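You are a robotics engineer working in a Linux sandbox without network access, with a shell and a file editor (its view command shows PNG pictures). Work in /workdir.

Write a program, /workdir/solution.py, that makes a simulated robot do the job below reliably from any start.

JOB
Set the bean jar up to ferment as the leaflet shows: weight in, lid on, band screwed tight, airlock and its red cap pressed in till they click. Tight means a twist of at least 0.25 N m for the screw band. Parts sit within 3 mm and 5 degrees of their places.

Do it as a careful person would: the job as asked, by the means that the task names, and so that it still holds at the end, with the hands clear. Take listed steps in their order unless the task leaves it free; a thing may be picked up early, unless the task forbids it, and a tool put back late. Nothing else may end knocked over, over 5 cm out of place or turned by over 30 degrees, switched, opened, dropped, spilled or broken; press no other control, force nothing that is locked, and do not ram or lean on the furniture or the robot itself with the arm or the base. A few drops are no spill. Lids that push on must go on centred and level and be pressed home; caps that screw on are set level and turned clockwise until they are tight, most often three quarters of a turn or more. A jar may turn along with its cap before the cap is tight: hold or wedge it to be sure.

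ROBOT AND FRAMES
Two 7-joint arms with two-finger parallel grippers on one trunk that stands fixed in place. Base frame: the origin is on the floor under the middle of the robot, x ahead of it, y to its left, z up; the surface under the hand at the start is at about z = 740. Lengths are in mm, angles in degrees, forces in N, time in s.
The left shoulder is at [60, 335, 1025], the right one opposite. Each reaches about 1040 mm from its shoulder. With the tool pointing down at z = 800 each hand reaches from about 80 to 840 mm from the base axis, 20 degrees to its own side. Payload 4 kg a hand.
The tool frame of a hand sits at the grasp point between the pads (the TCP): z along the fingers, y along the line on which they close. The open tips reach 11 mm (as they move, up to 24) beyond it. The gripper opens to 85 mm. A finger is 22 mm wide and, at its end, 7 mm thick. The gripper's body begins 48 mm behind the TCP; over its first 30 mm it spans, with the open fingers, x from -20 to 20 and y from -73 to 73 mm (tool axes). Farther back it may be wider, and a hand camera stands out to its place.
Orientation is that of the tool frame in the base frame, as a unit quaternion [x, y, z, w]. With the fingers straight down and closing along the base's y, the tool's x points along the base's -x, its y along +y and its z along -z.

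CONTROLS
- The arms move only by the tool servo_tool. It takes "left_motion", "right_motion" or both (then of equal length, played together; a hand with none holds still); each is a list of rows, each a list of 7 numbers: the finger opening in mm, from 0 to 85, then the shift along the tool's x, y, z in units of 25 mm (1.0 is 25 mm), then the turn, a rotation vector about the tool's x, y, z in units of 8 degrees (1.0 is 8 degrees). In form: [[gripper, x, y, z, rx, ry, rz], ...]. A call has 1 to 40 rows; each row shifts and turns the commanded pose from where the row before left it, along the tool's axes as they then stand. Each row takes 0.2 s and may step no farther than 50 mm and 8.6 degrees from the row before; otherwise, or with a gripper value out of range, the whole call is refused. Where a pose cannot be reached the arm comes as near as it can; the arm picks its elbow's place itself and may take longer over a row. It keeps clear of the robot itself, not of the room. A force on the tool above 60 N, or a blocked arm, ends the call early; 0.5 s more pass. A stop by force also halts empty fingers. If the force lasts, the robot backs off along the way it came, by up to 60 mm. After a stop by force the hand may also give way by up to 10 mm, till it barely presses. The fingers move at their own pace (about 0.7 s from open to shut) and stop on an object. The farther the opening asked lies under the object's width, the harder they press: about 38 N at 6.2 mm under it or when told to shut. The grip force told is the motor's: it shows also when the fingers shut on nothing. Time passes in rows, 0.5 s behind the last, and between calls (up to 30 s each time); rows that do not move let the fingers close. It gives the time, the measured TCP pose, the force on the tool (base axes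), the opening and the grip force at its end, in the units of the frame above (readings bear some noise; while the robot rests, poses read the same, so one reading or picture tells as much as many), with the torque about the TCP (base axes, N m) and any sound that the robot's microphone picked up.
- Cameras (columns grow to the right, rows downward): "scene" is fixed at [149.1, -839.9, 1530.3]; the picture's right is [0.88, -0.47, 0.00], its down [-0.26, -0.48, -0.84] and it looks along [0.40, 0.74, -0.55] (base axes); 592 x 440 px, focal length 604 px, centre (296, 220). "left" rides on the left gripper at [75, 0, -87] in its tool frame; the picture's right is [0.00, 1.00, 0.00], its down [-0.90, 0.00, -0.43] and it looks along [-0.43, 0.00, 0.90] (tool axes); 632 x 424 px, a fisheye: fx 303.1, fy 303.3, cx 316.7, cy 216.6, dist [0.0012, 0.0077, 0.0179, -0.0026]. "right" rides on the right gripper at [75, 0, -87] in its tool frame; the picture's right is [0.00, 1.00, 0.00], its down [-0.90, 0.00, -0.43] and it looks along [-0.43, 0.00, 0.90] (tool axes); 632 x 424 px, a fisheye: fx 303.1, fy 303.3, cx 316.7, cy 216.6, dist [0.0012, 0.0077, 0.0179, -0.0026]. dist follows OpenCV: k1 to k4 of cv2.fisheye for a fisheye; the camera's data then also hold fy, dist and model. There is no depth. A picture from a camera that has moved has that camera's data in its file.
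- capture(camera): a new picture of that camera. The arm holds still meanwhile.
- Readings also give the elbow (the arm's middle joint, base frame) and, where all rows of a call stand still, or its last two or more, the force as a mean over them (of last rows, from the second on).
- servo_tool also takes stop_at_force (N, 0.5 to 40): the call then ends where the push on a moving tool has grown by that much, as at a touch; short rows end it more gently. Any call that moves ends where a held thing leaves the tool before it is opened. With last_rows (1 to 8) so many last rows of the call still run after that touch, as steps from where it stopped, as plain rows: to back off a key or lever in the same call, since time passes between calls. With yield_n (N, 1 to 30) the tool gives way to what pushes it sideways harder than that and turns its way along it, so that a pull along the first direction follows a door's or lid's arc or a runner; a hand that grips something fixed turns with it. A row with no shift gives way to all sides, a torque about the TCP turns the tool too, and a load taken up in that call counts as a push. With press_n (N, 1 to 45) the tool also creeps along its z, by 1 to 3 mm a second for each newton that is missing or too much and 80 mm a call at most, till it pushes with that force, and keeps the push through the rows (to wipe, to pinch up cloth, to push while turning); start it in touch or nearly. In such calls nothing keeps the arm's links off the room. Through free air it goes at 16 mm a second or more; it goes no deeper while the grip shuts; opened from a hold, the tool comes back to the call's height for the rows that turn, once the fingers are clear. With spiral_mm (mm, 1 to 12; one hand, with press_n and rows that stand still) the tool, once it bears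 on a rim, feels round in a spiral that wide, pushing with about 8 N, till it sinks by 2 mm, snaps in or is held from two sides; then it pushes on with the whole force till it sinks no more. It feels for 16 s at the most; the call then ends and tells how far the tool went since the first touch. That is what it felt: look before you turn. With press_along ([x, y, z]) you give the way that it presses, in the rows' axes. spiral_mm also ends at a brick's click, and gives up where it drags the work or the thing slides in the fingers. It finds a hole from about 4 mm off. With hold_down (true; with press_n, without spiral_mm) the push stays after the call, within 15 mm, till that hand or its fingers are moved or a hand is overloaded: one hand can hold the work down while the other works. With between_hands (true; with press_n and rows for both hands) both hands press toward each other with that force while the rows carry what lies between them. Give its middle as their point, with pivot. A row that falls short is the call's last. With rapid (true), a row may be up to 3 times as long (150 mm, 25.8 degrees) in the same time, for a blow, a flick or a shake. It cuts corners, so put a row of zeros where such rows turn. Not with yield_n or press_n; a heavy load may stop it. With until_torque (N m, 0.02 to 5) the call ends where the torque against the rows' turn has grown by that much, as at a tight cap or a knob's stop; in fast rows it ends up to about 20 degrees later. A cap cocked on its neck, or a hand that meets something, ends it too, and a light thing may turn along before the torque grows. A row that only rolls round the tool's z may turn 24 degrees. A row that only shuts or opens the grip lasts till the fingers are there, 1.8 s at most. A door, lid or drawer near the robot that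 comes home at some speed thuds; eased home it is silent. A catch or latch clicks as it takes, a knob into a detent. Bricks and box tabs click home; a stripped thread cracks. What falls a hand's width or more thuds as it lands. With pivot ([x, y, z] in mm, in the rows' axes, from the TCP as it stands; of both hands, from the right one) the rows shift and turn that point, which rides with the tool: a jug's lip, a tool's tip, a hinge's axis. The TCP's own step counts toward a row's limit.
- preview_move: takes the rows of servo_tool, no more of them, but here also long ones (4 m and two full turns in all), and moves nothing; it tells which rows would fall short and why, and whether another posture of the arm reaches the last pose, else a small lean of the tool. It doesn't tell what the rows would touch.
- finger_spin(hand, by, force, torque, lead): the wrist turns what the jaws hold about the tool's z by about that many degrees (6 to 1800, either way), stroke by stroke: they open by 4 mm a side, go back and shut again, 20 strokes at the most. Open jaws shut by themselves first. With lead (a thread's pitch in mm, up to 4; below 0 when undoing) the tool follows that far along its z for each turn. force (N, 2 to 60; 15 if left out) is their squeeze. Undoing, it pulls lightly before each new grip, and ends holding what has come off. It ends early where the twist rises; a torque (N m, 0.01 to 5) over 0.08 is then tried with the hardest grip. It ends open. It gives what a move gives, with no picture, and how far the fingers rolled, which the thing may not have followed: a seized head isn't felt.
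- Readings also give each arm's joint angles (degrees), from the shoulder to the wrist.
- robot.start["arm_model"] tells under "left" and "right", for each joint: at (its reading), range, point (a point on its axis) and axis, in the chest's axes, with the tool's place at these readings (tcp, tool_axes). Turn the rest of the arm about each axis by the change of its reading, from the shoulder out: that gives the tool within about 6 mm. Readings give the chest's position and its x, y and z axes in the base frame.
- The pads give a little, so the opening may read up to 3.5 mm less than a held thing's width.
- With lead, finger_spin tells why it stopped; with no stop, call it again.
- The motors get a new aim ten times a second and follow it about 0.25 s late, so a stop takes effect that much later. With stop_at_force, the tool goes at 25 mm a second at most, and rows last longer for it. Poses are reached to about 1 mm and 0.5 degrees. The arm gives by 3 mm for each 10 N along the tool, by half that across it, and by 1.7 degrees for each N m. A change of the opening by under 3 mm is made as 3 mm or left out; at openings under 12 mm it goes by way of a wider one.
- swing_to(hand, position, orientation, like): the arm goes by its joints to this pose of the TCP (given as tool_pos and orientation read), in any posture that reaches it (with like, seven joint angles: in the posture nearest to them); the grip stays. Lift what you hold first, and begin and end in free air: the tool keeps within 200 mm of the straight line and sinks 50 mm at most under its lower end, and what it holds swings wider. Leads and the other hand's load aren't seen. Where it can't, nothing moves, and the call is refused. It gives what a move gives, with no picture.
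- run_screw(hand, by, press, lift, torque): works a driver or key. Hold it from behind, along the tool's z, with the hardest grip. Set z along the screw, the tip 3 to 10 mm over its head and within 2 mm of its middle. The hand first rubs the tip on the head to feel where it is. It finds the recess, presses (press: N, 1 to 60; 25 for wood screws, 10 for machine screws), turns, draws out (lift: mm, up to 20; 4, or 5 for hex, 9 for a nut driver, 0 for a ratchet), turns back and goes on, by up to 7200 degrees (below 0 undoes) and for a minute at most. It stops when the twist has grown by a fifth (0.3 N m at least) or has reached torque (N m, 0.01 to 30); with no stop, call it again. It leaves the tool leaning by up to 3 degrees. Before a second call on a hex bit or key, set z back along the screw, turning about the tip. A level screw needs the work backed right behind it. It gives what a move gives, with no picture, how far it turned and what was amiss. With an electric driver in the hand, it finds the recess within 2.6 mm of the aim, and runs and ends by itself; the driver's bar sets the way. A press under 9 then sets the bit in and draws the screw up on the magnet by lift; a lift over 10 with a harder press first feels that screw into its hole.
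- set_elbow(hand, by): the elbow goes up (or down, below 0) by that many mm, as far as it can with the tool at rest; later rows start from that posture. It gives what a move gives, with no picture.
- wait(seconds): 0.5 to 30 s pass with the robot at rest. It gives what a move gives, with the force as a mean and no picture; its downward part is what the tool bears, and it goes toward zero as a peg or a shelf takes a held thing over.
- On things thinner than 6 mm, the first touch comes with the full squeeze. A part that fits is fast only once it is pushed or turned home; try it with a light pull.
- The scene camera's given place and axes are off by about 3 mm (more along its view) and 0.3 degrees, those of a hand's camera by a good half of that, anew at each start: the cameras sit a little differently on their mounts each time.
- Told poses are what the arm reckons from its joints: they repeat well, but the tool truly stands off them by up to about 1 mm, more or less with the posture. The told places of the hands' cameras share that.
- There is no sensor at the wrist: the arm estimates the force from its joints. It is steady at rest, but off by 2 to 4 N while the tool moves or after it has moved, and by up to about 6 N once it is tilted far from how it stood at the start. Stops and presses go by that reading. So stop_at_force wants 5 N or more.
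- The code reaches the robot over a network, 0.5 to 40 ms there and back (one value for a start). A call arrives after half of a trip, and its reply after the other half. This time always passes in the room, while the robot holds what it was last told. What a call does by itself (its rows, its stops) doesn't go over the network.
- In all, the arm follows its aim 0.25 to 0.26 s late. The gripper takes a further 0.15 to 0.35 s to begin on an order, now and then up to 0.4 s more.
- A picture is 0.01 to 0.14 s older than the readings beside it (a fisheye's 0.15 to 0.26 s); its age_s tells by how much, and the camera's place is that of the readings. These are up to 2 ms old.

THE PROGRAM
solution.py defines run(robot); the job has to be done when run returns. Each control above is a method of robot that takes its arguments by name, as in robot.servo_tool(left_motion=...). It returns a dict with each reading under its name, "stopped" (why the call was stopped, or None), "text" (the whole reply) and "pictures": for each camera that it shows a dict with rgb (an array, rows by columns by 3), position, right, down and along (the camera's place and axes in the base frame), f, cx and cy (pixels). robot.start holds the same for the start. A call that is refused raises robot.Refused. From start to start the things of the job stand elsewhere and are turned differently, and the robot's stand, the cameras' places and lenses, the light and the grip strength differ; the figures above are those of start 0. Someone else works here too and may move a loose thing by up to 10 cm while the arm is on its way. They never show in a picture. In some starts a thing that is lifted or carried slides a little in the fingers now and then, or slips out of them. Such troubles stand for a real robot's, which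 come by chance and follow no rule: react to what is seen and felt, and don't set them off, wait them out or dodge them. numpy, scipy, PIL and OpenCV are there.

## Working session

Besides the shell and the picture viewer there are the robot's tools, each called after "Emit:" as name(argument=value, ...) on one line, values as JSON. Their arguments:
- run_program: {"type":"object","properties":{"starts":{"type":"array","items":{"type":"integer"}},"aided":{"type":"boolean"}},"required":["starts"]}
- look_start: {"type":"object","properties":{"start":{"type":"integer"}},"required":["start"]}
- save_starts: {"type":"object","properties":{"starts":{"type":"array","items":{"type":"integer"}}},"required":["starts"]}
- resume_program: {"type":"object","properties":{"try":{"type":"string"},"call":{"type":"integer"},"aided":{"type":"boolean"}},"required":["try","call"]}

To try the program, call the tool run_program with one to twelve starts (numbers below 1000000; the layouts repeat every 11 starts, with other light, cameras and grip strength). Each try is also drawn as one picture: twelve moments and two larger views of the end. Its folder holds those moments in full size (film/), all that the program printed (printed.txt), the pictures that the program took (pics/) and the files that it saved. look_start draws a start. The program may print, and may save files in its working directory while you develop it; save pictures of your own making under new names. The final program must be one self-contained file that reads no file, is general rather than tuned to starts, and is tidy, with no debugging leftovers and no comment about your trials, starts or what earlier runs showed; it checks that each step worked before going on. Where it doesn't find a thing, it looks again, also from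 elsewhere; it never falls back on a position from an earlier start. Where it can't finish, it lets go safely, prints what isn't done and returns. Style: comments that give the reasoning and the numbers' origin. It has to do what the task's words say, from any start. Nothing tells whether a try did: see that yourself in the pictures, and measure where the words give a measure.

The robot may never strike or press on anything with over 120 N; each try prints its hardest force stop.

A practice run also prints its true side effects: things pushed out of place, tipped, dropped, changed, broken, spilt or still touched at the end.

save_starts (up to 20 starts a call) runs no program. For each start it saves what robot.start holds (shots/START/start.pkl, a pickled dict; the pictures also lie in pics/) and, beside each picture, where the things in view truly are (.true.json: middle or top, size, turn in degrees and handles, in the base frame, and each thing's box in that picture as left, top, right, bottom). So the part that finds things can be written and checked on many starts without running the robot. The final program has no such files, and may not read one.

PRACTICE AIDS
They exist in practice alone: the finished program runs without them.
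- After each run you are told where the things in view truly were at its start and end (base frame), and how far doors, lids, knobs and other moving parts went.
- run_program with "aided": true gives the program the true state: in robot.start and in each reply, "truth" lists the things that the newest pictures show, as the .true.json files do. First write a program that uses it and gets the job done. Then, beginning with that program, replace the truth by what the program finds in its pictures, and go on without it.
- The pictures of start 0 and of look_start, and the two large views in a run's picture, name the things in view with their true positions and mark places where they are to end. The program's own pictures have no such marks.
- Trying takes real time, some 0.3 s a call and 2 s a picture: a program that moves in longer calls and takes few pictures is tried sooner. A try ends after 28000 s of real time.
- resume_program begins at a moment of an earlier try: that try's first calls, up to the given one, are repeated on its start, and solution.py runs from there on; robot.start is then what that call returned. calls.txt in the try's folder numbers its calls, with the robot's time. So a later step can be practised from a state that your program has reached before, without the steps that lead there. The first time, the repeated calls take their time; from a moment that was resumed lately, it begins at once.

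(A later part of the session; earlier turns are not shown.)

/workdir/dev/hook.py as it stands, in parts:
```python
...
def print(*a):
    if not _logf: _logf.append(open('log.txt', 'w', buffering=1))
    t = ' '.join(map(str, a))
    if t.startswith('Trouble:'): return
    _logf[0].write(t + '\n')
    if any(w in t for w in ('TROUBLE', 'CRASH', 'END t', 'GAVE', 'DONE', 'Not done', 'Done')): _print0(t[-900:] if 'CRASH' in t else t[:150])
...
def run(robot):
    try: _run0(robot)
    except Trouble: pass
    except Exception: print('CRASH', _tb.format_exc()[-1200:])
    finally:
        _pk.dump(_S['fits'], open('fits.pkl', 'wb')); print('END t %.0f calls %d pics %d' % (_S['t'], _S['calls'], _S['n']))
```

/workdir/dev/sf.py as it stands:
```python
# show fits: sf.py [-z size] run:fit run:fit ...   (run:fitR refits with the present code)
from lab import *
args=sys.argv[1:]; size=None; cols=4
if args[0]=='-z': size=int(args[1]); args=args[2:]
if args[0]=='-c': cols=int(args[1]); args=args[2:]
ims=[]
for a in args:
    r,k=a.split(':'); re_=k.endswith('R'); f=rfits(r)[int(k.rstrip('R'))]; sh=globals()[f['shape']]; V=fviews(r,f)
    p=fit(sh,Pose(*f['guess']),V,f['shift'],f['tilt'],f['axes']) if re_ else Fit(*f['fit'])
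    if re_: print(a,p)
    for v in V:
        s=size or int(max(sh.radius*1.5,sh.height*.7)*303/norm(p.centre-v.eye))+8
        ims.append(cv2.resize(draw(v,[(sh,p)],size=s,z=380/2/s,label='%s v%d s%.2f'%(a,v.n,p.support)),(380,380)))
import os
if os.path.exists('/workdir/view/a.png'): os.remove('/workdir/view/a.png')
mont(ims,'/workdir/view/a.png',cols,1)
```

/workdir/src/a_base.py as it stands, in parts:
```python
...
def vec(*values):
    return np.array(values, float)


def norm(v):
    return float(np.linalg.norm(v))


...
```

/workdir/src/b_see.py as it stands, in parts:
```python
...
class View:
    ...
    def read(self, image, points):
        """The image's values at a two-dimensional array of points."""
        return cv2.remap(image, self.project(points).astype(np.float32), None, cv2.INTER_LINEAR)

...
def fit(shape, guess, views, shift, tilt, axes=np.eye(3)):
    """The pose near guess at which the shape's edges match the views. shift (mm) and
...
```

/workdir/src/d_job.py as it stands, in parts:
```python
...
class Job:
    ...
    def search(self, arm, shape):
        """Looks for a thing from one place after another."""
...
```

Emit:
run_program(starts=[0,1,2,3], aided=true)

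```text
start 0: the program ran to its end; ended at 1831 s after 1250 calls; force stops 0; side effects: ferment lid on the floor; ferment band on the floor; picture: runs/031_start0/film.png
truly, at the start (base frame, mm): bean jar middle [660.0, -24.0, 807.0], turned -70.0 degrees; pickle weight middle [619.0, 216.0, 761.0], turned -174.0 degrees; vented lid middle [674.0, 282.0, 759.0], turned 83.0 degrees; screw band middle [584.0, 119.0, 755.0], turned -170.0 degrees; airlock middle [653.0, -143.0, 764.0], turned -107.0 degrees; airlock cap middle [732.0, -229.0, 755.0], turned -171.0 degrees; pale green peg board middle [685.0, -196.0, 754.0], turned -95.0 degrees; pale green board middle [698.0, 182.0, 744.0], turned -99.0 degrees
truly, at the end (base frame, mm): bean jar middle [660.0, -24.0, 807.0], turned -70.0 degrees; pickle weight middle [488.0, 261.0, 753.0], turned 68.0 degrees; airlock middle [652.0, -145.0, 764.0], turned -123.0 degrees; airlock cap middle [441.0, -308.0, 747.0], turned -146.0 degrees; pale green peg board middle [685.0, -196.0, 754.0], turned -95.0 degrees; pale green board middle [698.0, 182.0, 744.0], turned -99.0 degrees
DONE held weight tilt 0 t 40
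DONE held weight tilt 0 t 74
DONE held weight tilt 1 t 104
DONE held weight tilt 0 t 139
DONE held lid tilt 0 t 165
 293.3 #203 TROUBLE locate<grasp: the lid is not made out
 451.3 #313 TROUBLE locate<grasp: the lid is not made out
 609.3 #423 TROUBLE locate<grasp: the lid is not made out
GAVE UP lid
DONE held screw band tilt 13 t 634
DONE held screw band tilt 0 t 669
DONE held screw band tilt 0 t 829
 952.1 #661 TROUBLE locate<grasp: the screw band is not made out
1108.9 #771 TROUBLE locate<grasp: the screw band is not made out
1262.8 #881 TROUBLE locate<grasp: the screw band is not made out
GAVE UP screw band
DONE held red cap tilt 0 t 1289
1483.7 #1024 TROUBLE pick_up<manage: the red cap does not come to lie straight in the fingers
1655.4 #1136 TROUBLE pick_up<manage: the red cap does not come to lie straight in the fingers
1828.6 #1248 TROUBLE pick_up<manage: the red cap does not come to lie straight in the fingers
GAVE UP red cap
END t 1831 calls 1250 pics 346

start 1: the program ran to its end; ended at 1275 s after 853 calls; force stops 0; side effects: ferment band on the floor; picture: runs/031_start1/film.png
truly, at the start (base frame, mm): bean jar middle [657.0, -65.0, 807.0], turned -110.0 degrees; pickle weight middle [725.0, 83.0, 761.0], turned -40.0 degrees; vented lid middle [785.0, 192.0, 759.0], turned 16.0 degrees; screw band middle [577.0, 122.0, 757.0], turned 121.0 degrees; airlock middle [648.0, -342.0, 764.0], turned 165.0 degrees; airlock cap middle [740.0, -255.0, 755.0], turned 86.0 degrees; pale green board middle [689.0, 114.0, 744.0], turned -93.0 degrees; pale green peg board middle [655.0, -258.0, 754.0], turned -102.0 degrees
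truly, at the end (base frame, mm): bean jar middle [657.0, -65.0, 807.0], turned -110.0 degrees; pickle weight middle [540.0, 149.0, 753.0], turned -159.0 degrees; vented lid middle [475.0, 272.0, 755.0], turned -67.0 degrees; airlock middle [650.0, -340.0, 764.0], turned 164.0 degrees; airlock cap middle [540.0, -213.0, 752.0], turned -172.0 degrees; pale green peg board middle [658.0, -257.0, 754.0], turned -104.0 degrees; pale green board middle [689.0, 114.0, 744.0], turned -93.0 degrees; fermenting leaflet middle [940.0, -109.0, 873.0], turned -94.0 degrees
DONE held weight tilt 0 t 42
DONE held weight tilt 0 t 81
DONE held weight tilt 0 t 115
 165.1 #104 TROUBLE grasp<pick_up: the weight is no longer where it was
 189.7 #121 TROUBLE grasp<pick_up: the weight is no longer where it was
 212.9 #138 TROUBLE grasp<pick_up: the weight is no longer where it was
GAVE UP weight
DONE held lid tilt 0 t 239
 334.3 #220 TROUBLE grasp<pick_up: the lid is no longer where it was
 357.3 #236 TROUBLE grasp<pick_up: the lid is no longer where it was
 401.4 #268 TROUBLE grasp<pick_up: the lid is no longer where it was
GAVE UP lid
DONE held screw band tilt 0 t 426
 517.1 #348 TROUBLE travel<close_views: the left arm did not get where it was sent
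 638.1 #437 TROUBLE locate<grasp: the screw band is not made out
 671.2 #460 TROUBLE close_views<locate: the left hand cannot get a close look
GAVE UP screw band
DONE held red cap tilt 0 t 696
 900.4 #613 TROUBLE pick_up<manage: the red cap does not come to lie straight in the fingers
1085.9 #731 TROUBLE pick_up<manage: the red cap does not come to lie straight in the fingers
1273.4 #851 TROUBLE pick_up<manage: the red cap does not come to lie straight in the fingers
GAVE UP red cap
END t 1276 calls 853 pics 218

start 2: the program ran to its end; ended at 638 s after 402 calls; force stops 0; side effects: ferment band is still touched; picture: runs/031_start2/film.png
truly, at the start (base frame, mm): bean jar middle [729.0, -91.0, 807.0], turned -74.0 degrees; pickle weight middle [770.0, 90.0, 761.0], turned -16.0 degrees; vented lid middle [627.0, 19.0, 756.0], turned -161.0 degrees; screw band middle [669.0, 142.0, 757.0], turned 18.0 degrees; airlock middle [743.0, -195.0, 764.0], turned -109.0 degrees; airlock cap middle [708.0, -350.0, 755.0], turned 172.0 degrees
truly, at the end (base frame, mm): bean jar middle [729.0, -91.0, 807.0], turned -74.0 degrees; pickle weight middle [499.0, 260.0, 753.0], turned 10.0 degrees; vented lid middle [440.0, 330.0, 751.0], turned -121.0 degrees; screw band middle [441.0, 280.0, 1006.0], turned -112.0 degrees; airlock middle [742.0, -197.0, 764.0], turned -102.0 degrees; airlock cap middle [428.0, -133.0, 747.0], turned 145.0 degrees; pale green peg board middle [730.0, -272.0, 754.0], turned -94.0 degrees; pale green board middle [746.0, 110.0, 744.0], turned -90.0 degrees
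DONE held weight tilt 0 t 42
DONE held weight tilt 0 t 74
DONE held weight tilt 0 t 105
DONE held weight tilt 0 t 138
DONE held lid tilt 13 t 166
DONE held lid tilt 0 t 261
DONE held lid tilt 0 t 314
DONE held lid tilt 0 t 360
DONE held screw band tilt 0 t 390
 441.5 #266 TROUBLE put_down<pick_up: there is no room to lay the screw band down
 443.5 #269 TROUBLE put_down<pick_up: there is no room to lay the screw band down
 445.4 #272 TROUBLE put_down<pick_up: there is no room to lay the screw band down
GAVE UP screw band
 446.3 #273 TROUBLE put_down<free_hands: there is no room to lay the screw band down
 447.1 #274 TROUBLE put_down<free_hands: there is no room to lay the screw band down
DONE held red cap tilt 0 t 471
 513.0 #322 TROUBLE travel<put_down: the red cap slipped out of the fingers
 556.6 #351 TROUBLE travel<put_down: the right arm did not get where it was sent
 634.4 #399 TROUBLE travel<put_down: the red cap slipped out of the fingers
GAVE UP red cap
 637.4 #401 TROUBLE put_down<free_hands: there is no room to lay the screw band down
 638.2 #402 TROUBLE put_down<free_hands: there is no room to lay the screw band down
END t 638 calls 402 pics 94

start 3: the program ran to its end; ended at 686 s after 474 calls; force stops 0; side effects: ferment band is still touched; picture: runs/031_start3/film.png
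truly, at the start (base frame, mm): bean jar middle [675.0, -85.0, 807.0], turned -100.0 degrees; pickle weight middle [702.0, 56.0, 761.0], turned -118.0 degrees; vented lid middle [761.0, 174.0, 759.0], turned -16.0 degrees; screw band middle [581.0, 15.0, 755.0], turned -164.0 degrees; airlock middle [677.0, -331.0, 764.0], turned 150.0 degrees; airlock cap middle [600.0, -197.0, 755.0], turned 26.0 degrees; pale green peg board middle [647.0, -282.0, 754.0], turned -97.0 degrees
truly, at the end (base frame, mm): bean jar middle [675.0, -85.0, 807.0], turned -100.0 degrees; pickle weight middle [500.0, 260.0, 753.0], turned 144.0 degrees; vented lid middle [450.0, 97.0, 755.0], turned -103.0 degrees; screw band middle [446.0, 279.0, 1003.0], turned -159.0 degrees; airlock middle [675.0, -329.0, 764.0], turned 140.0 degrees; airlock cap middle [502.0, -261.0, 747.0], turned 64.0 degrees; pale green peg board middle [647.0, -282.0, 754.0], turned -97.0 degrees; pale green board middle [697.0, 91.0, 744.0], turned -92.0 degrees
DONE held weight tilt 0 t 40
DONE held weight tilt 0 t 74
DONE held weight tilt 0 t 108
DONE held weight tilt 0 t 140
DONE held lid tilt 0 t 168
DONE held lid tilt 0 t 205
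 273.8 #188 TROUBLE locate<grasp: the lid is not made out
 348.0 #235 TROUBLE locate<grasp: the lid is not made out
 418.7 #282 TROUBLE locate<grasp: the lid is not made out
GAVE UP lid
DONE held screw band tilt 11 t 447
 487.6 #331 TROUBLE put_down<pick_up: there is no room to lay the screw band down
 489.5 #334 TROUBLE put_down<pick_up: there is no room to lay the screw band down
 491.4 #337 TROUBLE put_down<pick_up: there is no room to lay the screw band down
GAVE UP screw band
 492.2 #338 TROUBLE put_down<free_hands: there is no room to lay the screw band down
 493.0 #339 TROUBLE put_down<free_hands: there is no room to lay the screw band down
DONE held red cap tilt 0 t 516
DONE held red cap tilt 0 t 624
DONE held red cap tilt 0 t 657
DONE held red cap tilt 0 t 685
 684.9 #473 TROUBLE travel<put_down: the red cap slipped out of the fingers
END t 686 calls 474 pics 125
```

```bash
cd /workdir && cat > dev/tl.py <<'E'
# compact view of a log: only the best fit of each multi-hypothesis group.  tl.py run.start t0 t1
import sys,glob,re
a,b=sys.argv[1].split('.'); t0,t1=map(float,sys.argv[2:4]); W=int(sys.argv[4]) if len(sys.argv)>4 else 165
L=open(glob.glob('/workdir/runs/%03d_start%s/log.txt'%(int(a),b))[0]).read().split('\n'); grp=[]; t=0
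def flush():
    global grp
    if grp: print(re.sub(r' d \[.*?\]','',max(grp,key=lambda l:float(re.search(r' m (\S+)',l).group(1))))[:W],'(of %d)'%len(grp))
    grp=[]
for l in L:
    try: t=float(l.split()[0])
    except: pass
    if not t0<=t<=t1 or ' find peg' in l: continue
    if ' fit' in l and 'locate<' in l: grp.append(l); continue
    flush(); print(re.sub(r' d \[.*?\]','',l)[:W])
flush()
E
python3 dev/tl.py 31.0 165 260; echo; python3 dev/tl.py 31.0 1289 1400
```

```text
 165.3   fit94 lid     lies_straight<pick_up v[26] s 0.84 m 1039 c [674.7 281.7 814.1] tilt 0.5 err [0.7 -0.3 1.1]
DONE held lid tilt 0 t 165
 170.6 #115 l servo_tool fingers<run pos [616.9 236.9 914.2] F [0.2 -0.1 -1.2] w 85.1 J [51, 64, 32, 67, 35, 81, -121] |  | thud, thud 
 179.9   find ew band match<locate s 0.51 c [592.1 127.7 757.0] err [8.1 8.7 2.0] tt 13
 179.9   find airlock match<locate s 0.11 c [507.1 290.2 763.6] err [-145.9 433.2 -0.4]
 179.9   find red cap match<locate s 0.00 c [544.6 330.2 755.5] err [-187.4 559.2 0.5]
 179.9   find weight  match<locate s 1.02 c [509.6 257.7 760.7] err [21.6 -3.3 7.7]
 179.9   find lid     match<locate s 0.26 c [574.6 127.7 759.5] err [-371.4 -848.3 748.5] tt 180
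 184.0   find lid     match<search s 0.75 c [872.5 -125.0 763.2] err [-73.5 -1101.0 752.2] tt 180
 187.8   find lid     match<search s 0.87 c [867.5 250.0 763.2] err [-78.5 -726.0 752.2] tt 180
 192.0   find lid     match<search s 0.76 c [637.5 -127.5 763.2] err [-308.5 -1103.5 752.2] tt 180
 196.5   find lid     match<search s 0.64 c [877.5 252.5 763.2] err [-68.5 -723.5 752.2] tt 180
 200.4   find lid     match<search s 0.82 c [660.0 -150.0 763.2] err [-286.0 -1126.0 752.2] tt 180
 204.9   find lid     match<search s 0.80 c [872.5 -130.0 763.2] err [-73.5 -1106.0 752.2] tt 180
 208.7   find lid     match<search s 0.78 c [640.0 -135.0 763.2] err [-306.0 -1111.0 752.2] tt 180
 216.4   find ew band match<locate s 0.18 c [900.0 250.0 757.0] err [316.0 131.0 2.0] tt 13
 216.4   find airlock match<locate s 0.47 c [882.5 250.0 763.6] err [229.5 393.0 -0.4]
 216.4   find red cap match<locate s 0.00 c [962.5 340.0 755.5] err [230.5 569.0 0.5]
 216.4   find weight  match<locate s 0.00 c [677.5 60.0 761.0] err [189.5 -201.0 8.0]
 216.4   find lid     match<locate s 0.62 c [877.5 247.5 763.2] err [-68.5 -728.5 752.2] tt 180
 221.3   find lid     match<search s 0.71 c [872.5 -127.5 763.2] err [-73.5 -1103.5 752.2] tt 180
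 224.8   find lid     match<search s 0.86 c [870.0 245.0 763.2] err [-76.0 -731.0 752.2] tt 180
 229.6   find lid     match<search s 0.77 c [637.5 -127.5 763.2] err [-308.5 -1103.5 752.2] tt 180
 234.2   find lid     match<search s 0.65 c [877.5 252.5 763.2] err [-68.5 -723.5 752.2] tt 180
 238.1   find lid     match<search s 0.81 c [660.0 -150.0 763.2] err [-286.0 -1126.0 752.2] tt 180
 242.3   find lid     match<search s 0.84 c [645.0 -137.5 763.2] err [-301.0 -1113.5 752.2] tt 180
 246.0   find lid     match<search s 0.78 c [640.0 -135.0 763.2] err [-306.0 -1111.0 752.2] tt 180
 254.4   find ew band match<locate s 0.12 c [862.5 262.5 757.0] err [278.5 143.5 2.0] tt 13
 254.4   find airlock match<locate s 0.48 c [877.5 245.0 763.6] err [224.5 388.0 -0.4]
 254.4   find red cap match<locate s 0.00 c [927.5 372.5 755.5] err [195.5 601.5 0.5]
 254.4   find weight  match<locate s 0.00 c [680.0 55.0 761.0] err [192.0 -206.0 8.0]
 254.4   find lid     match<locate s 0.53 c [877.5 252.5 763.2] err [-68.5 -723.5 752.2] tt 180

1289.0   fit179 red cap lies_straight<pick_up v[268] s 1.00 m 44 c [732.4 -230.4 809.9] tilt 0.8 
DONE held red cap tilt 0 t 1289
1295.5 #904 r set_elbow mind_elbow<travel pos [591.9 -265.8 897.8] F [2.3 -0.7 -3.7] w 38.0 J [43, 66, 25, 60, 32, 92, -126] |  |  
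1297.0 #905 r servo_tool fingers<run pos [591.9 -265.7 897.7] F [2.3 -0.7 -3.6] w 85.1 J [43, 66, 25, 60, 32, 92, -126] |  | thud 
1306.5   find airlock match<locate s 0.80 c [663.7 -155.7 763.6] 
1306.5   find weight  match<locate s 0.00 c [401.2 -473.2 761.0] 
1306.5   find red cap match<locate s 1.04 c [591.2 -245.7 767.0] 
1313.2   find airlock match<locate s 1.06 c [648.7 -143.2 763.6] 
1313.2   find weight  match<locate s 0.00 c [401.2 -435.7 761.0] 
1313.2   find red cap match<locate s 1.00 c [591.2 -245.7 767.0] 
1313.2   fit188 red cap locate<grasp v[271, 272] s 0.63 m 142 c [592.6 -243.0 756.2] tilt 176.8  (of 14)
1313.2   grasp red cap pos [586.3 -253.8 774.4] cam az 60 lean 48 askew 132 width 38 (0.9 s)
1325.6 #921 r set_elbow mind_elbow<travel pos [565.6 -289.9 810.8] F [1.6 -0.5 0.9] w 56.0 J [-38, 50, -23, 111, -66, 33, 144] |  |  
1327.3   fit194 red cap grasp<pick_up v[273] s 0.95 m 63 c [592.3 -242.4 755.7] tilt 179.5 
1331.2   fit195 red cap grasp<pick_up v[274] s 0.92 m 57 c [592.6 -242.2 756.1] tilt 179.5 
1335.5   fit196 red cap lies_straight<pick_up v[275] s 0.98 m 71 c [593.1 -242.5 810.4] tilt 177.9 
1341.1 #933 r set_elbow mind_elbow<travel pos [439.8 -311.0 822.1] F [1.6 -1.3 -1.6] w 38.0 J [51, 50, 26, 106, 26, 55, 42] |  |  
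1354.5   find airlock match<locate s 0.10 c [319.6 -429.4 763.6] 
1354.5   find weight  match<locate s 0.00 c [249.6 -519.4 761.0] 
1354.5   find red cap match<locate s 0.90 c [442.1 -361.9 755.5] 
1354.5   fit197 red cap locate<grasp v[276, 277] s 0.92 m 199 c [447.4 -356.4 748.8] tilt 177.2  (of 14)
1354.5   grasp red cap pos [459.9 -356.4 766.4] cam az 0 lean 48 askew 132 width 38 (0.2 s)
1363.1   fit211 red cap grasp<pick_up v[278] s 0.95 m 33 c [447.0 -356.2 747.9] tilt 179.4 
1366.9   fit212 red cap grasp<pick_up v[279] s 0.64 m -7 c [447.0 -356.8 748.1] tilt 179.7 
1370.8   fit213 red cap lies_straight<pick_up v[280] s 0.83 m 31 c [444.8 -357.0 801.6] tilt 178.2 
1388.5   find airlock match<locate s 0.11 c [318.4 -433.8 763.6] 
1388.5   find weight  match<locate s 0.00 c [250.9 -521.3 761.0] 
1388.5   find red cap match<locate s 1.05 c [433.4 -303.8 755.5] 
1388.5   fit215 red cap locate<grasp v[281, 282] s 0.93 m 212 c [429.2 -303.1 748.2] tilt 177.2  (of 14)
1388.5   grasp red cap pos [441.7 -303.1 766.4] cam az 0 lean 48 askew 132 width 38 (0.1 s)
1396.3   fit228 red cap grasp<pick_up v[283] s 0.81 m 11 c [429.0 -303.2 747.6] tilt 179.6 
```

```bash
cd /workdir && python3 dev/tl.py 31.1 115 215 170; echo; python3 dev/tl.py 31.1 239 360 170
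```

```text
 121.5 #76 l set_elbow mind_elbow<travel pos [496.7 153.9 924.2] F [0.6 -0.2 -1.1] w 14.8 J [-12, 54, -25, 69, -20, 90, 129] |  |  
 123.3 #77 l servo_tool fingers<run pos [496.7 154.0 923.7] F [0.9 -0.3 -0.4] w 85.1 J [-12, 55, -25, 69, -20, 90, 129] |  | thud 
 132.8   find lid     match<locate s 0.27 c [537.0 98.1 759.5] err [-248.0 -93.9 0.5]
 132.8   find ew band match<locate s 1.06 c [549.5 98.1 757.0] err [1.5 1.1 8.0]
 132.8   find airlock match<locate s 0.23 c [539.5 133.1 763.6] err [-108.5 475.1 -0.4] tt 91
 132.8   find red cap match<locate s 0.00 c [452.0 103.1 755.5] err [-288.0 358.1 0.5]
 132.8   find weight  match<locate s 0.62 c [539.5 148.1 761.0] err [-0.5 0.1 8.0]
 137.2   find weight  match<search s 0.14 c [542.5 152.5 770.0] err [2.5 4.5 17.0]
 141.3   find weight  match<search s 0.98 c [532.5 142.5 770.0] err [-7.5 -5.5 17.0]
 148.3   find lid     match<locate s 0.33 c [550.0 87.5 759.5] err [-235.0 -104.5 0.5]
 148.3   find ew band match<locate s 1.08 c [550.0 100.0 757.0] err [2.0 3.0 8.0]
 148.3   find airlock match<locate s 0.05 c [525.0 75.0 763.6] err [-123.0 417.0 -0.4] tt 91
 148.3   find red cap match<locate s 0.00 c [447.5 105.0 755.5] err [-292.5 360.0 0.5]
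 148.3   find weight  match<locate s 0.99 c [542.5 147.5 761.0] err [2.5 -0.5 8.0]
 148.3   fit62 weight  locate<grasp v[23, 24] s 0.56 m 1096 c [540.6 148.5 753.2] tilt 0.9 err [0.6 0.5 0.2] (of 26)
 148.3   grasp weight pos [540.6 148.5 777.3] cam az -80 lean 0 askew 0 width 14 (0.5 s)
 161.2   fit88 weight  grasp<pick_up v[25] s 0.69 m 1033 c [540.3 148.1 752.7] tilt 0.1 err [0.3 0.1 -0.3]
 165.1   fit89 weight  grasp<pick_up v[26] s 0.31 m 955 c [540.1 148.5 753.0] tilt 0.1 err [0.1 0.5 -0.0]
 165.1 #104 TROUBLE grasp<pick_up: the weight is no longer where it was
 174.4   find lid     match<locate s 0.33 c [543.1 91.0 759.5] err [-241.9 -101.0 0.5]
 174.4   find ew band match<locate s 1.09 c [550.6 98.5 757.0] err [2.6 1.5 8.0]
 174.4   find airlock match<locate s 0.06 c [518.1 166.0 763.6] err [-129.9 508.0 -0.4] tt 91
 174.4   find red cap match<locate s 0.00 c [505.6 271.0 755.5] err [-234.4 526.0 0.5]
 174.4   find weight  match<locate s 0.89 c [543.1 146.0 761.0] err [3.1 -2.0 8.0]
 174.4   fit90 weight  locate<grasp v[27, 28] s 0.52 m 1151 c [540.3 148.1 752.6] tilt 0.9 err [0.3 0.1 -0.4] (of 26)
 174.4   grasp weight pos [540.3 148.1 777.3] cam az -80 lean 0 askew 0 width 14 (0.3 s)
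 185.8   fit116 weight  grasp<pick_up v[29] s 0.70 m 1038 c [540.1 147.8 752.9] tilt 0.1 err [0.1 -0.2 -0.1]
 189.7   fit117 weight  grasp<pick_up v[30] s 0.31 m 959 c [540.1 148.3 753.0] tilt 0.2 err [0.1 0.3 0.0]
 189.7 #121 TROUBLE grasp<pick_up: the weight is no longer where it was
 199.1   find lid     match<locate s 0.34 c [542.8 90.6 759.5] err [-242.2 -101.4 0.5]
 199.1   find ew band match<locate s 1.09 c [550.3 98.1 757.0] err [2.3 1.1 8.0]
 199.1   find airlock match<locate s 0.06 c [517.8 165.6 763.6] err [-130.2 507.6 -0.4] tt 91
 199.1   find red cap match<locate s 0.00 c [455.3 88.1 755.5] err [-284.7 343.1 0.5]
 199.1   find weight  match<locate s 0.89 c [542.8 148.1 761.0] err [2.8 0.1 8.0]
 199.1   fit118 weight  locate<grasp v[31, 32] s 0.51 m 1163 c [540.5 148.1 752.7] tilt 0.4 err [0.5 0.1 -0.3] (of 26)
 199.1   grasp weight pos [540.5 148.1 777.3] cam az -80 lean 0 askew 0 width 14 (0.2 s)
 209.0   fit144 weight  grasp<pick_up v[33] s 0.64 m 1039 c [540.2 147.8 752.7] tilt 0.1 err [0.2 -0.2 -0.3]
 212.9   fit145 weight  grasp<pick_up v[34] s 0.28 m 953 c [540.1 148.2 753.0] tilt 0.2 err [0.1 0.2 0.0]
 212.9 #138 TROUBLE grasp<pick_up: the weight is no longer where it was
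GAVE UP weight

 244.8 #162 l servo_tool fingers<run pos [492.2 225.5 897.9] F [1.3 -1.7 -0.9] w 85.1 J [-48, 44, -44, 113, -34, 38, 119] |  | thud 
 253.3   find ew band match<locate s 1.05 c [548.1 98.9 757.0] err [0.1 1.9 8.0]
 253.3   find airlock match<locate s 0.49 c [498.1 151.4 763.6] err [-149.9 493.4 -0.4] tt 91
 253.3   find red cap match<locate s 0.00 c [473.1 333.9 755.5] err [-266.9 588.9 0.5]
 253.3   find weight  match<locate s 0.99 c [543.1 151.4 761.0] err [3.1 3.4 8.0]
 253.3   find lid     match<locate s 0.82 c [493.1 156.4 759.5] err [-3.9 -3.6 8.5] tt 180
 260.9   find ew band match<locate s 1.06 c [548.1 98.9 757.0] err [0.1 1.9 8.0]
 260.9   find airlock match<locate s 0.60 c [500.6 151.4 763.6] err [-147.4 493.4 -0.4] tt 91
 260.9   find red cap match<locate s 0.00 c [600.6 281.4 755.5] err [-139.4 536.4 0.5]
 260.9   find weight  match<locate s 1.05 c [543.1 148.9 761.0] err [3.1 0.9 8.0]
 260.9   find lid     match<locate s 0.87 c [490.6 153.9 763.2] err [-6.4 -6.1 12.2] tt 180
 260.9   fit150 lid     locate<grasp v[42, 43] s 0.88 m 986 c [497.2 160.6 751.8] tilt 176.7 err [0.2 0.6 0.8] tt 180 (of 14)
 260.9   grasp lid pos [504.7 156.3 767.3] cam az -30 lean 36 askew 144 width 52 (2.3 s)
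 274.0   fit164 lid     grasp<pick_up v[44] s 0.48 m 898 c [496.4 160.6 752.3] tilt 179.5 err [-0.6 0.6 1.3] tt 180
 277.9   fit165 lid     grasp<pick_up v[45] s 0.52 m 945 c [496.5 160.5 752.2] tilt 179.3 err [-0.5 0.5 1.2] tt 180
 282.3   fit166 lid     lies_straight<pick_up v[46] s 0.79 m 955 c [497.7 160.5 806.7] tilt 179.0 err [0.7 -0.5 0.7] tt 180
 299.4   find ew band match<locate s 0.23 c [458.1 253.5 757.0] err [-89.9 156.5 8.0]
 299.4   find airlock match<locate s 0.67 c [470.6 273.5 763.6] err [-177.4 615.5 -0.4] tt 91
 299.4   find red cap match<locate s 0.00 c [558.1 401.0 755.5] err [-181.9 656.0 0.5]
 299.4   find weight  match<locate s 0.58 c [543.1 181.0 770.0] err [3.1 33.0 17.0]
 299.4   find lid     match<locate s 0.73 c [470.6 266.0 763.2] err [-4.4 -6.0 8.2] tt 140
 304.1   find lid     match<search s 0.97 c [470.0 265.0 763.2] err [-5.0 -7.0 8.2] tt 140
 311.0   find ew band match<locate s 0.23 c [457.5 255.0 757.0] err [-90.5 158.0 8.0]
 311.0   find airlock match<locate s 0.61 c [480.0 262.5 763.6] err [-168.0 604.5 -0.4] tt 91
 311.0   find red cap match<locate s 0.00 c [552.5 360.0 755.5] err [-187.5 615.0 0.5]
 311.0   find weight  match<locate s 1.05 c [540.0 155.0 761.0] err [0.0 7.0 8.0]
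 311.0   find lid     match<locate s 0.73 c [475.0 267.5 763.2] err [0.0 -4.5 8.2] tt 140
 316.1   find lid     match<search s 0.97 c [470.0 265.0 763.2] err [-5.0 -7.0 8.2] tt 140
 322.5   find ew band match<locate s 0.15 c [445.0 272.5 757.0] err [-103.0 175.5 8.0]
 322.5   find airlock match<locate s 0.77 c [467.5 275.0 763.6] err [-180.5 617.0 -0.4] tt 91
 322.5   find red cap match<locate s 0.00 c [502.5 380.0 755.5] err [-237.5 635.0 0.5]
 322.5   find weight  match<locate s 0.77 c [535.0 155.0 770.0] err [-5.0 7.0 17.0]
 322.5   find lid     match<locate s 0.93 c [475.0 267.5 763.2] err [0.0 -4.5 8.2] tt 140
 322.5   fit178 lid     locate<grasp v[53, 54] s 0.81 m 990 c [475.3 270.3 755.8] tilt 143.9 err [0.3 -1.7 0.8] tt 140 (of 14)
 322.5   grasp lid pos [479.9 277.5 768.8] cam az 51 lean 48 askew 96 width 52 (0.2 s)
 334.3   fit181 lid     grasp<pick_up v[55] s 0.38 m 950 c [474.6 270.6 756.4] tilt 143.7 err [-0.4 -1.4 1.4] tt 140
 334.3 #220 TROUBLE grasp<pick_up: the lid is no longer where it was
 342.5   find ew band match<locate s 0.21 c [455.3 257.8 757.0] err [-92.7 160.8 8.0]
 342.5   find airlock match<locate s 0.69 c [467.8 280.3 763.6] err [-180.2 622.3 -0.4] tt 91
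 342.5   find red cap match<locate s 0.00 c [540.3 370.3 755.5] err [-199.7 625.3 0.5]
 342.5   find weight  match<locate s 1.00 c [542.8 150.3 761.0] err [2.8 2.3 8.0]
 342.5   find lid     match<locate s 0.76 c [475.3 270.3 763.2] err [0.3 -1.7 8.2] tt 140
 342.5   fit188 lid     locate<grasp v[56, 57] s 0.72 m 1012 c [475.2 271.2 755.0] tilt 142.2 err [0.2 -0.8 0.0] tt 140 (of 14)
 342.5   grasp lid pos [479.8 276.9 769.0] cam az 54 lean 43 askew 96 width 52 (0.2 s)
 353.4   fit196 lid     grasp<pick_up v[58] s 0.48 m 957 c [475.1 271.4 755.3] tilt 139.0 err [0.1 -0.6 0.3] tt 140
 357.3   fit197 lid     grasp<pick_up v[59] s 0.44 m 948 c [474.9 271.1 756.0] tilt 138.6 err [-0.1 -0.9 1.0] tt 140
 357.3 #236 TROUBLE grasp<pick_up: the lid is no longer where it was
```

```bash
cd /workdir && python3 dev/tl.py 31.2 166 262 170 | grep -v " find "; echo;  python3 dev/tl.py 31.2 390 445 170| grep -v " find "; echo;  python3 dev/tl.py 31.2 471 636 170| grep -v " find "
```

```text
 169.7 #114 l servo_tool fingers<run pos [509.7 256.8 897.9] F [1.9 2.8 -1.1] w 85.2 J [72, 47, 42, 114, 44, 42, -131] |  | thud 
 190.9   fit104 lid     locate<grasp v[30, 31] s 0.97 m 1107 c [621.7 419.0 753.0] tilt 178.9 err [0.7 0.0 2.0] tt 180 (of 14)
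 190.9   grasp lid pos [613.4 426.0 765.3] cam az -40 lean 48 askew 132 width 52 (0.1 s)
 205.5 #133 l set_elbow mind_elbow<travel pos [582.8 451.6 801.9] F [2.1 -1.9 -0.4] w 70.3 J [-52, 52, -21, 108, -70, 33, 144] |  |  
 207.2   fit109 lid     grasp<pick_up v[32] s 0.94 m 1044 c [621.3 418.4 752.1] tilt 179.9 err [0.3 -0.6 1.1] tt 180
 211.1   fit110 lid     grasp<pick_up v[33] s 0.94 m 1053 c [621.3 418.7 752.6] tilt 179.5 err [0.3 -0.3 1.6] tt 180
 215.4   fit111 lid     lies_straight<pick_up v[34] s 0.93 m 1007 c [621.2 419.2 807.1] tilt 179.8 err [0.2 0.2 1.1] tt 180
 225.5 #145 l set_elbow mind_elbow<travel pos [436.4 177.8 826.4] F [1.9 2.3 -1.7] w 52.0 J [67, 50, 24, 103, -151, -57, -137] |  |  
 242.0 #150 l set_elbow mind_elbow<travel pos [420.5 136.8 846.4] F [0.1 0.8 -0.7] w 70.3 J [6, 33, -32, 110, -155, -44, 149] |  |  
 245.3   fit112 lid     locate<grasp v[35, 36] s 0.96 m 1254 c [432.7 172.0 752.2] tilt 0.5 err [0.7 -0.0 1.2] (of 14)
 245.3   grasp lid pos [432.7 172.0 775.1] cam az -20 lean 0 askew 0 width 20 (0.2 s)
 253.3   fit126 lid     grasp<pick_up v[37] s 0.96 m 1148 c [432.6 172.3 752.0] tilt 0.5 err [0.6 0.3 1.0]
 257.1   fit127 lid     grasp<pick_up v[38] s 0.99 m 1080 c [432.5 172.3 751.8] tilt 0.5 err [0.5 0.3 0.8]
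 260.7   fit128 lid     lies_straight<pick_up v[39] s 0.91 m 1059 c [432.4 171.7 806.3] tilt 0.4 err [0.4 -0.3 0.3]
DONE held lid tilt 0 t 261

 390.5   fit166 ew band lies_straight<pick_up v[56] s 0.98 m 1174 c [669.2 142.9 811.9] tilt 0.0 err [0.2 -0.1 0.9]
DONE held screw band tilt 0 t 390
 400.7 #244 l set_elbow mind_elbow<travel pos [487.9 192.4 906.6] F [3.3 -2.3 0.9] w 60.8 J [-56, 78, -74, 99, -174, -51, -85] |  |  
 402.0 #245 l servo_tool fingers<run pos [487.9 192.4 906.6] F [3.3 -2.3 1.0] w 85.2 J [-56, 78, -74, 99, -174, -51, -85] |  | thud 
 416.3 #248 l set_elbow mind_elbow<travel pos [505.1 230.9 837.4] F [-0.2 0.2 -0.7] w 85.2 J [-6, 38, -28, 101, -157, -47, 167] |  |  
 419.6   fit172 ew band locate<grasp v[57, 58] s 0.94 m 1196 c [487.8 191.3 770.6] tilt 89.9 err [0.8 0.3 0.6] (of 14)
 419.6   grasp screw band pos [485.3 199.4 779.7] cam az 68 lean 46 askew 48 width 62 (0.5 s)
 431.9 #256 l set_elbow mind_elbow<travel pos [473.9 237.9 818.0] F [1.5 -1.8 0.0] w 80.4 J [-56, 61, -57, 120, -175, -18, 116] |  |  
 433.6   fit181 ew band grasp<pick_up v[59] s 0.91 m 1166 c [487.3 190.7 770.0] tilt 90.0 err [0.3 -0.3 0.0]
 437.5   fit182 ew band grasp<pick_up v[60] s 0.93 m 1064 c [487.4 190.3 770.2] tilt 89.2 err [0.4 -0.7 0.2]
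 441.5   fit183 ew band lies_straight<pick_up v[61] s 0.95 m 1054 c [487.7 190.1 824.7] tilt 89.0 err [-0.3 -0.9 -0.3]
 441.5 #266 TROUBLE put_down<pick_up: there is no room to lay the screw band down
 443.5   fit184 ew band lies_straight<pick_up v[62] s 0.95 m 1052 c [487.7 190.1 824.7] tilt 89.0 err [-0.3 -0.9 -0.3]
 443.5 #269 TROUBLE put_down<pick_up: there is no room to lay the screw band down

 471.3   fit189 red cap lies_straight<pick_up v[68] s 1.00 m 1064 c [708.0 -349.5 809.9] tilt 1.2 err [0.0 -0.5 -0.1]
DONE held red cap tilt 0 t 471
 476.0 #296 r servo_tool fingers<run pos [665.4 -310.7 881.3] F [-2.5 -0.4 -1.2] w 84.8 J [49, 63, 39, 80, 36, 55, -118] |  | thud 
 492.1   fit199 red cap locate<grasp v[71, 72] s 0.51 m 1046 c [655.5 -292.0 755.5] tilt 177.6 err [0.5 0.0 0.5] tt 180 (of 14)
 492.1   grasp red cap pos [647.5 -301.5 774.4] cam az 50 lean 48 askew 132 width 38 (0.2 s)
 503.2 #312 r set_elbow mind_elbow<travel pos [621.0 -332.6 811.6] F [-1.3 0.3 -0.8] w 55.9 J [-37, 51, -21, 105, -71, 32, 140] |  |  
 504.9   fit204 red cap grasp<pick_up v[73] s 0.95 m 1062 c [655.2 -292.3 755.6] tilt 179.5 err [0.2 -0.3 0.6] tt 180
 508.8   fit205 red cap grasp<pick_up v[74] s 0.98 m 1078 c [655.2 -292.3 755.9] tilt 179.5 err [0.2 -0.3 0.9] tt 180
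 513.0   fit206 red cap lies_straight<pick_up v[75] s 1.00 m 1089 c [655.1 -291.8 810.5] tilt 178.1 err [0.1 0.2 0.5] tt 180
 513.0 #322 TROUBLE travel<put_down: the red cap slipped out of the fingers
 514.6 #323 FAILED CALL r servo_tool travel<put_down<pick_up pos [610.9 -296.3 827.5] w 0.0 | stopped in row 6 (right hand): the held thing left the tool; | thud
 528.3   fit212 red cap locate<grasp v[78, 79] s 0.93 m 1192 c [576.8 -278.8 748.4] tilt 177.0 err [0.8 0.2 1.4] tt 180 (of 14)
 528.3   grasp red cap pos [570.5 -289.6 766.4] cam az 60 lean 48 askew 132 width 38 (0.2 s)
 537.4 #339 r set_elbow mind_elbow<travel pos [550.3 -324.6 802.8] F [-2.4 2.7 -1.3] w 56.4 J [-42, 51, -21, 111, -62, 36, 145] |  |  
 539.1   fit221 red cap grasp<pick_up v[80] s 0.93 m 1073 c [576.5 -279.1 748.0] tilt 179.3 err [0.5 -0.1 1.0] tt 180
 542.9   fit222 red cap grasp<pick_up v[81] s 1.00 m 1082 c [576.9 -279.1 748.0] tilt 179.4 err [0.9 -0.1 1.0] tt 180
 547.0   fit223 red cap lies_straight<pick_up v[82] s 0.98 m 1067 c [576.5 -279.1 803.4] tilt 177.8 err [0.5 -0.1 1.4] tt 180
 556.6 #351 TROUBLE travel<put_down: the right arm did not get where it was sent
 557.6   fit224 red cap lies_straight<pick_up v[83] s 1.00 m 1060 c [460.8 -202.8 847.1] tilt 98.8 err [0.8 -0.8 -0.9] tt 96
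 570.1 #356 r set_elbow mind_elbow<travel pos [433.4 -170.5 821.3] F [-1.3 -0.9 -0.3] w 37.9 J [69, 51, 27, 102, 26, 57, 44] |  |  
 583.4   fit226 red cap locate<grasp v[84, 85] s 0.88 m 1191 c [458.1 -213.7 748.4] tilt 176.8 err [0.1 0.3 1.4] tt 180 (of 14)
 583.4   grasp red cap pos [469.8 -209.4 766.4] cam az 20 lean 48 askew 132 width 38 (0.2 s)
 592.1   fit239 red cap grasp<pick_up v[86] s 0.95 m 1032 c [458.2 -214.0 747.6] tilt 179.4 err [0.2 -0.0 0.6] tt 180
 595.9   fit240 red cap grasp<pick_up v[87] s 0.85 m 1023 c [458.2 -214.0 747.5] tilt 179.4 err [0.2 0.0 0.5] tt 180
 600.1   fit241 red cap lies_straight<pick_up v[88] s 0.74 m 999 c [458.4 -213.3 802.5] tilt 179.0 err [0.4 -0.3 0.5] tt 180
 617.7   fit243 red cap locate<grasp v[89, 90] s 0.92 m 1175 c [421.6 -164.9 748.3] tilt 177.0 err [0.6 0.1 1.3] tt 180 (of 14)
 617.7   grasp red cap pos [433.3 -160.6 766.4] cam az 20 lean 48 askew 132 width 38 (0.1 s)
 626.5   fit256 red cap grasp<pick_up v[91] s 0.90 m 1022 c [421.4 -164.9 747.7] tilt 179.7 err [0.4 0.1 0.7] tt 180
 630.3   fit257 red cap grasp<pick_up v[92] s 0.92 m 1041 c [421.6 -164.8 748.1] tilt 179.5 err [0.6 0.2 1.1] tt 180
 634.4   fit258 red cap lies_straight<pick_up v[93] s 0.78 m 999 c [421.2 -164.4 802.4] tilt 178.4 err [0.2 0.6 0.4] tt 180
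 634.4 #399 TROUBLE travel<put_down: the red cap slipped out of the fingers
 635.7 #400 FAILED CALL r servo_tool travel<put_down<pick_up pos [436.7 -170.1 821.6] w 15.6 | stopped in row 4 (right hand): the held thing left the tool; | thud
GAVE UP red cap
```

```bash
cd /workdir/dev && python3 sf.py -c 4 31.2:206 31.2:258 31.2:224 31.1:89 31.1:181 31.1:197 31.1:165 31.0:212 31.1:178 31.1:150; cat > t3.py <<'E'
from lab import *
import re
rows=[]
for d in sorted(glob.glob('/workdir/runs/0[23][016-9]_*/log.txt')):
    for l in open(d):
        m=re.search(r'fit(\d+) +(.*?) +grasp<pick_up v\[(\d+)\] s (\S+) .* d \[(.*?)\] .*err \[(.*?)\]',l)
        if m: rows.append((float(m.group(4)),m.group(2),d.split('/')[3],m.group(1),round(norm(vec(*map(float,m.group(5).split()))),1),round(norm(vec(*map(float,m.group(6).split()))),1)))
print(len(rows))
for r in sorted(rows):
    if r[0]<0.62 or r[5]>4: print(r)
E
python3 t3.py
```

```text
581
(0.0, 'airlock', '029_start21', '34', 0.1, 77.9)
(0.0, 'airlock', '029_start24', '37', 0.2, 51.7)
(0.0, 'airlock', '030_start3', '37', 0.1, 66.3)
(0.0, 'lid', '027_start14', '14', 0.2, 75.8)
(0.0, 'weight', '028_start23', '7', 0.1, 59.9)
(0.0, 'weight', '029_start30', '12', 0.1, 71.2)
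(0.01, 'lid', '026_start5', '18', 0.1, 63.7)
(0.02, 'ew band', '027_start10', '25', 0.2, 76.7)
(0.03, 'ew band', '027_start15', '20', 0.8, 58.5)
(0.08, 'red cap', '030_start2', '47', 0.1, 90.2)
(0.08, 'weight', '030_start0', '12', 0.1, 54.1)
(0.28, 'weight', '031_start1', '145', 0.4, 0.2)
(0.31, 'weight', '031_start1', '117', 0.3, 0.3)
(0.31, 'weight', '031_start1', '89', 0.5, 0.5)
(0.36, 'lid', '030_start4', '21', 1.9, 8.4)
(0.37, 'lid', '031_start1', '212', 0.5, 1.9)
(0.38, 'lid', '031_start1', '181', 1.0, 2.0)
(0.44, 'lid', '031_start1', '197', 0.9, 1.3)
(0.48, 'lid', '030_start4', '38', 0.3, 7.6)
(0.48, 'lid', '031_start1', '164', 1.1, 1.6)
(0.48, 'lid', '031_start1', '196', 0.2, 0.7)
(0.5, 'lid', '030_start4', '41', 0.3, 8.3)
(0.52, 'lid', '030_start4', '26', 0.6, 7.6)
(0.52, 'lid', '030_start4', '29', 0.3, 8.0)
(0.52, 'lid', '031_start1', '165', 1.1, 1.4)
(0.55, 'lid', '030_start4', '32', 0.3, 7.8)
(0.55, 'lid', '030_start4', '35', 0.3, 8.2)
(0.56, 'airlock', '028_start26', '28', 1.4, 0.6)
(0.56, 'weight', '031_start3', '59', 0.3, 0.2)
(0.57, 'lid', '030_start4', '31', 0.4, 8.7)
(0.58, 'airlock', '027_start15', '30', 1.5, 0.8)
(0.58, 'weight', '031_start2', '2', 0.8, 0.4)
(0.59, 'airlock', '027_start12', '28', 0.6, 1.5)
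(0.59, 'lid', '030_start4', '25', 0.5, 8.6)
(0.59, 'lid', '030_start4', '34', 0.1, 9.0)
(0.59, 'lid', '030_start4', '40', 0.3, 8.2)
(0.6, 'weight', '030_start6', '37', 0.5, 14.5)
(0.61, 'lid', '030_start4', '28', 0.2, 8.9)
(0.61, 'lid', '030_start4', '37', 0.2, 8.5)
(0.61, 'weight', '026_start7', '10', 0.7, 0.5)
(0.61, 'weight', '027_start10', '6', 0.3, 1.5)
(0.61, 'weight', '028_start24', '10', 0.8, 1.3)
(0.61, 'weight', '030_start7', '15', 1.0, 0.3)
(0.67, 'weight', '030_start6', '36', 0.4, 14.5)
(0.71, 'weight', '030_start6', '29', 0.3, 15.8)
(0.75, 'weight', '030_start6', '33', 0.4, 15.9)
(0.76, 'weight', '030_start6', '21', 0.4, 16.2)
(0.76, 'weight', '030_start6', '40', 0.7, 15.0)
(0.78, 'weight', '030_start6', '25', 0.2, 15.9)
(0.79, 'weight', '030_start6', '24', 0.4, 15.4)
(0.84, 'weight', '030_start6', '20', 0.4, 15.8)
(0.84, 'weight', '030_start6', '28', 0.4, 15.6)
(0.85, 'weight', '030_start6', '32', 0.2, 15.4)
(0.85, 'weight', '030_start6', '39', 0.6, 14.6)
```

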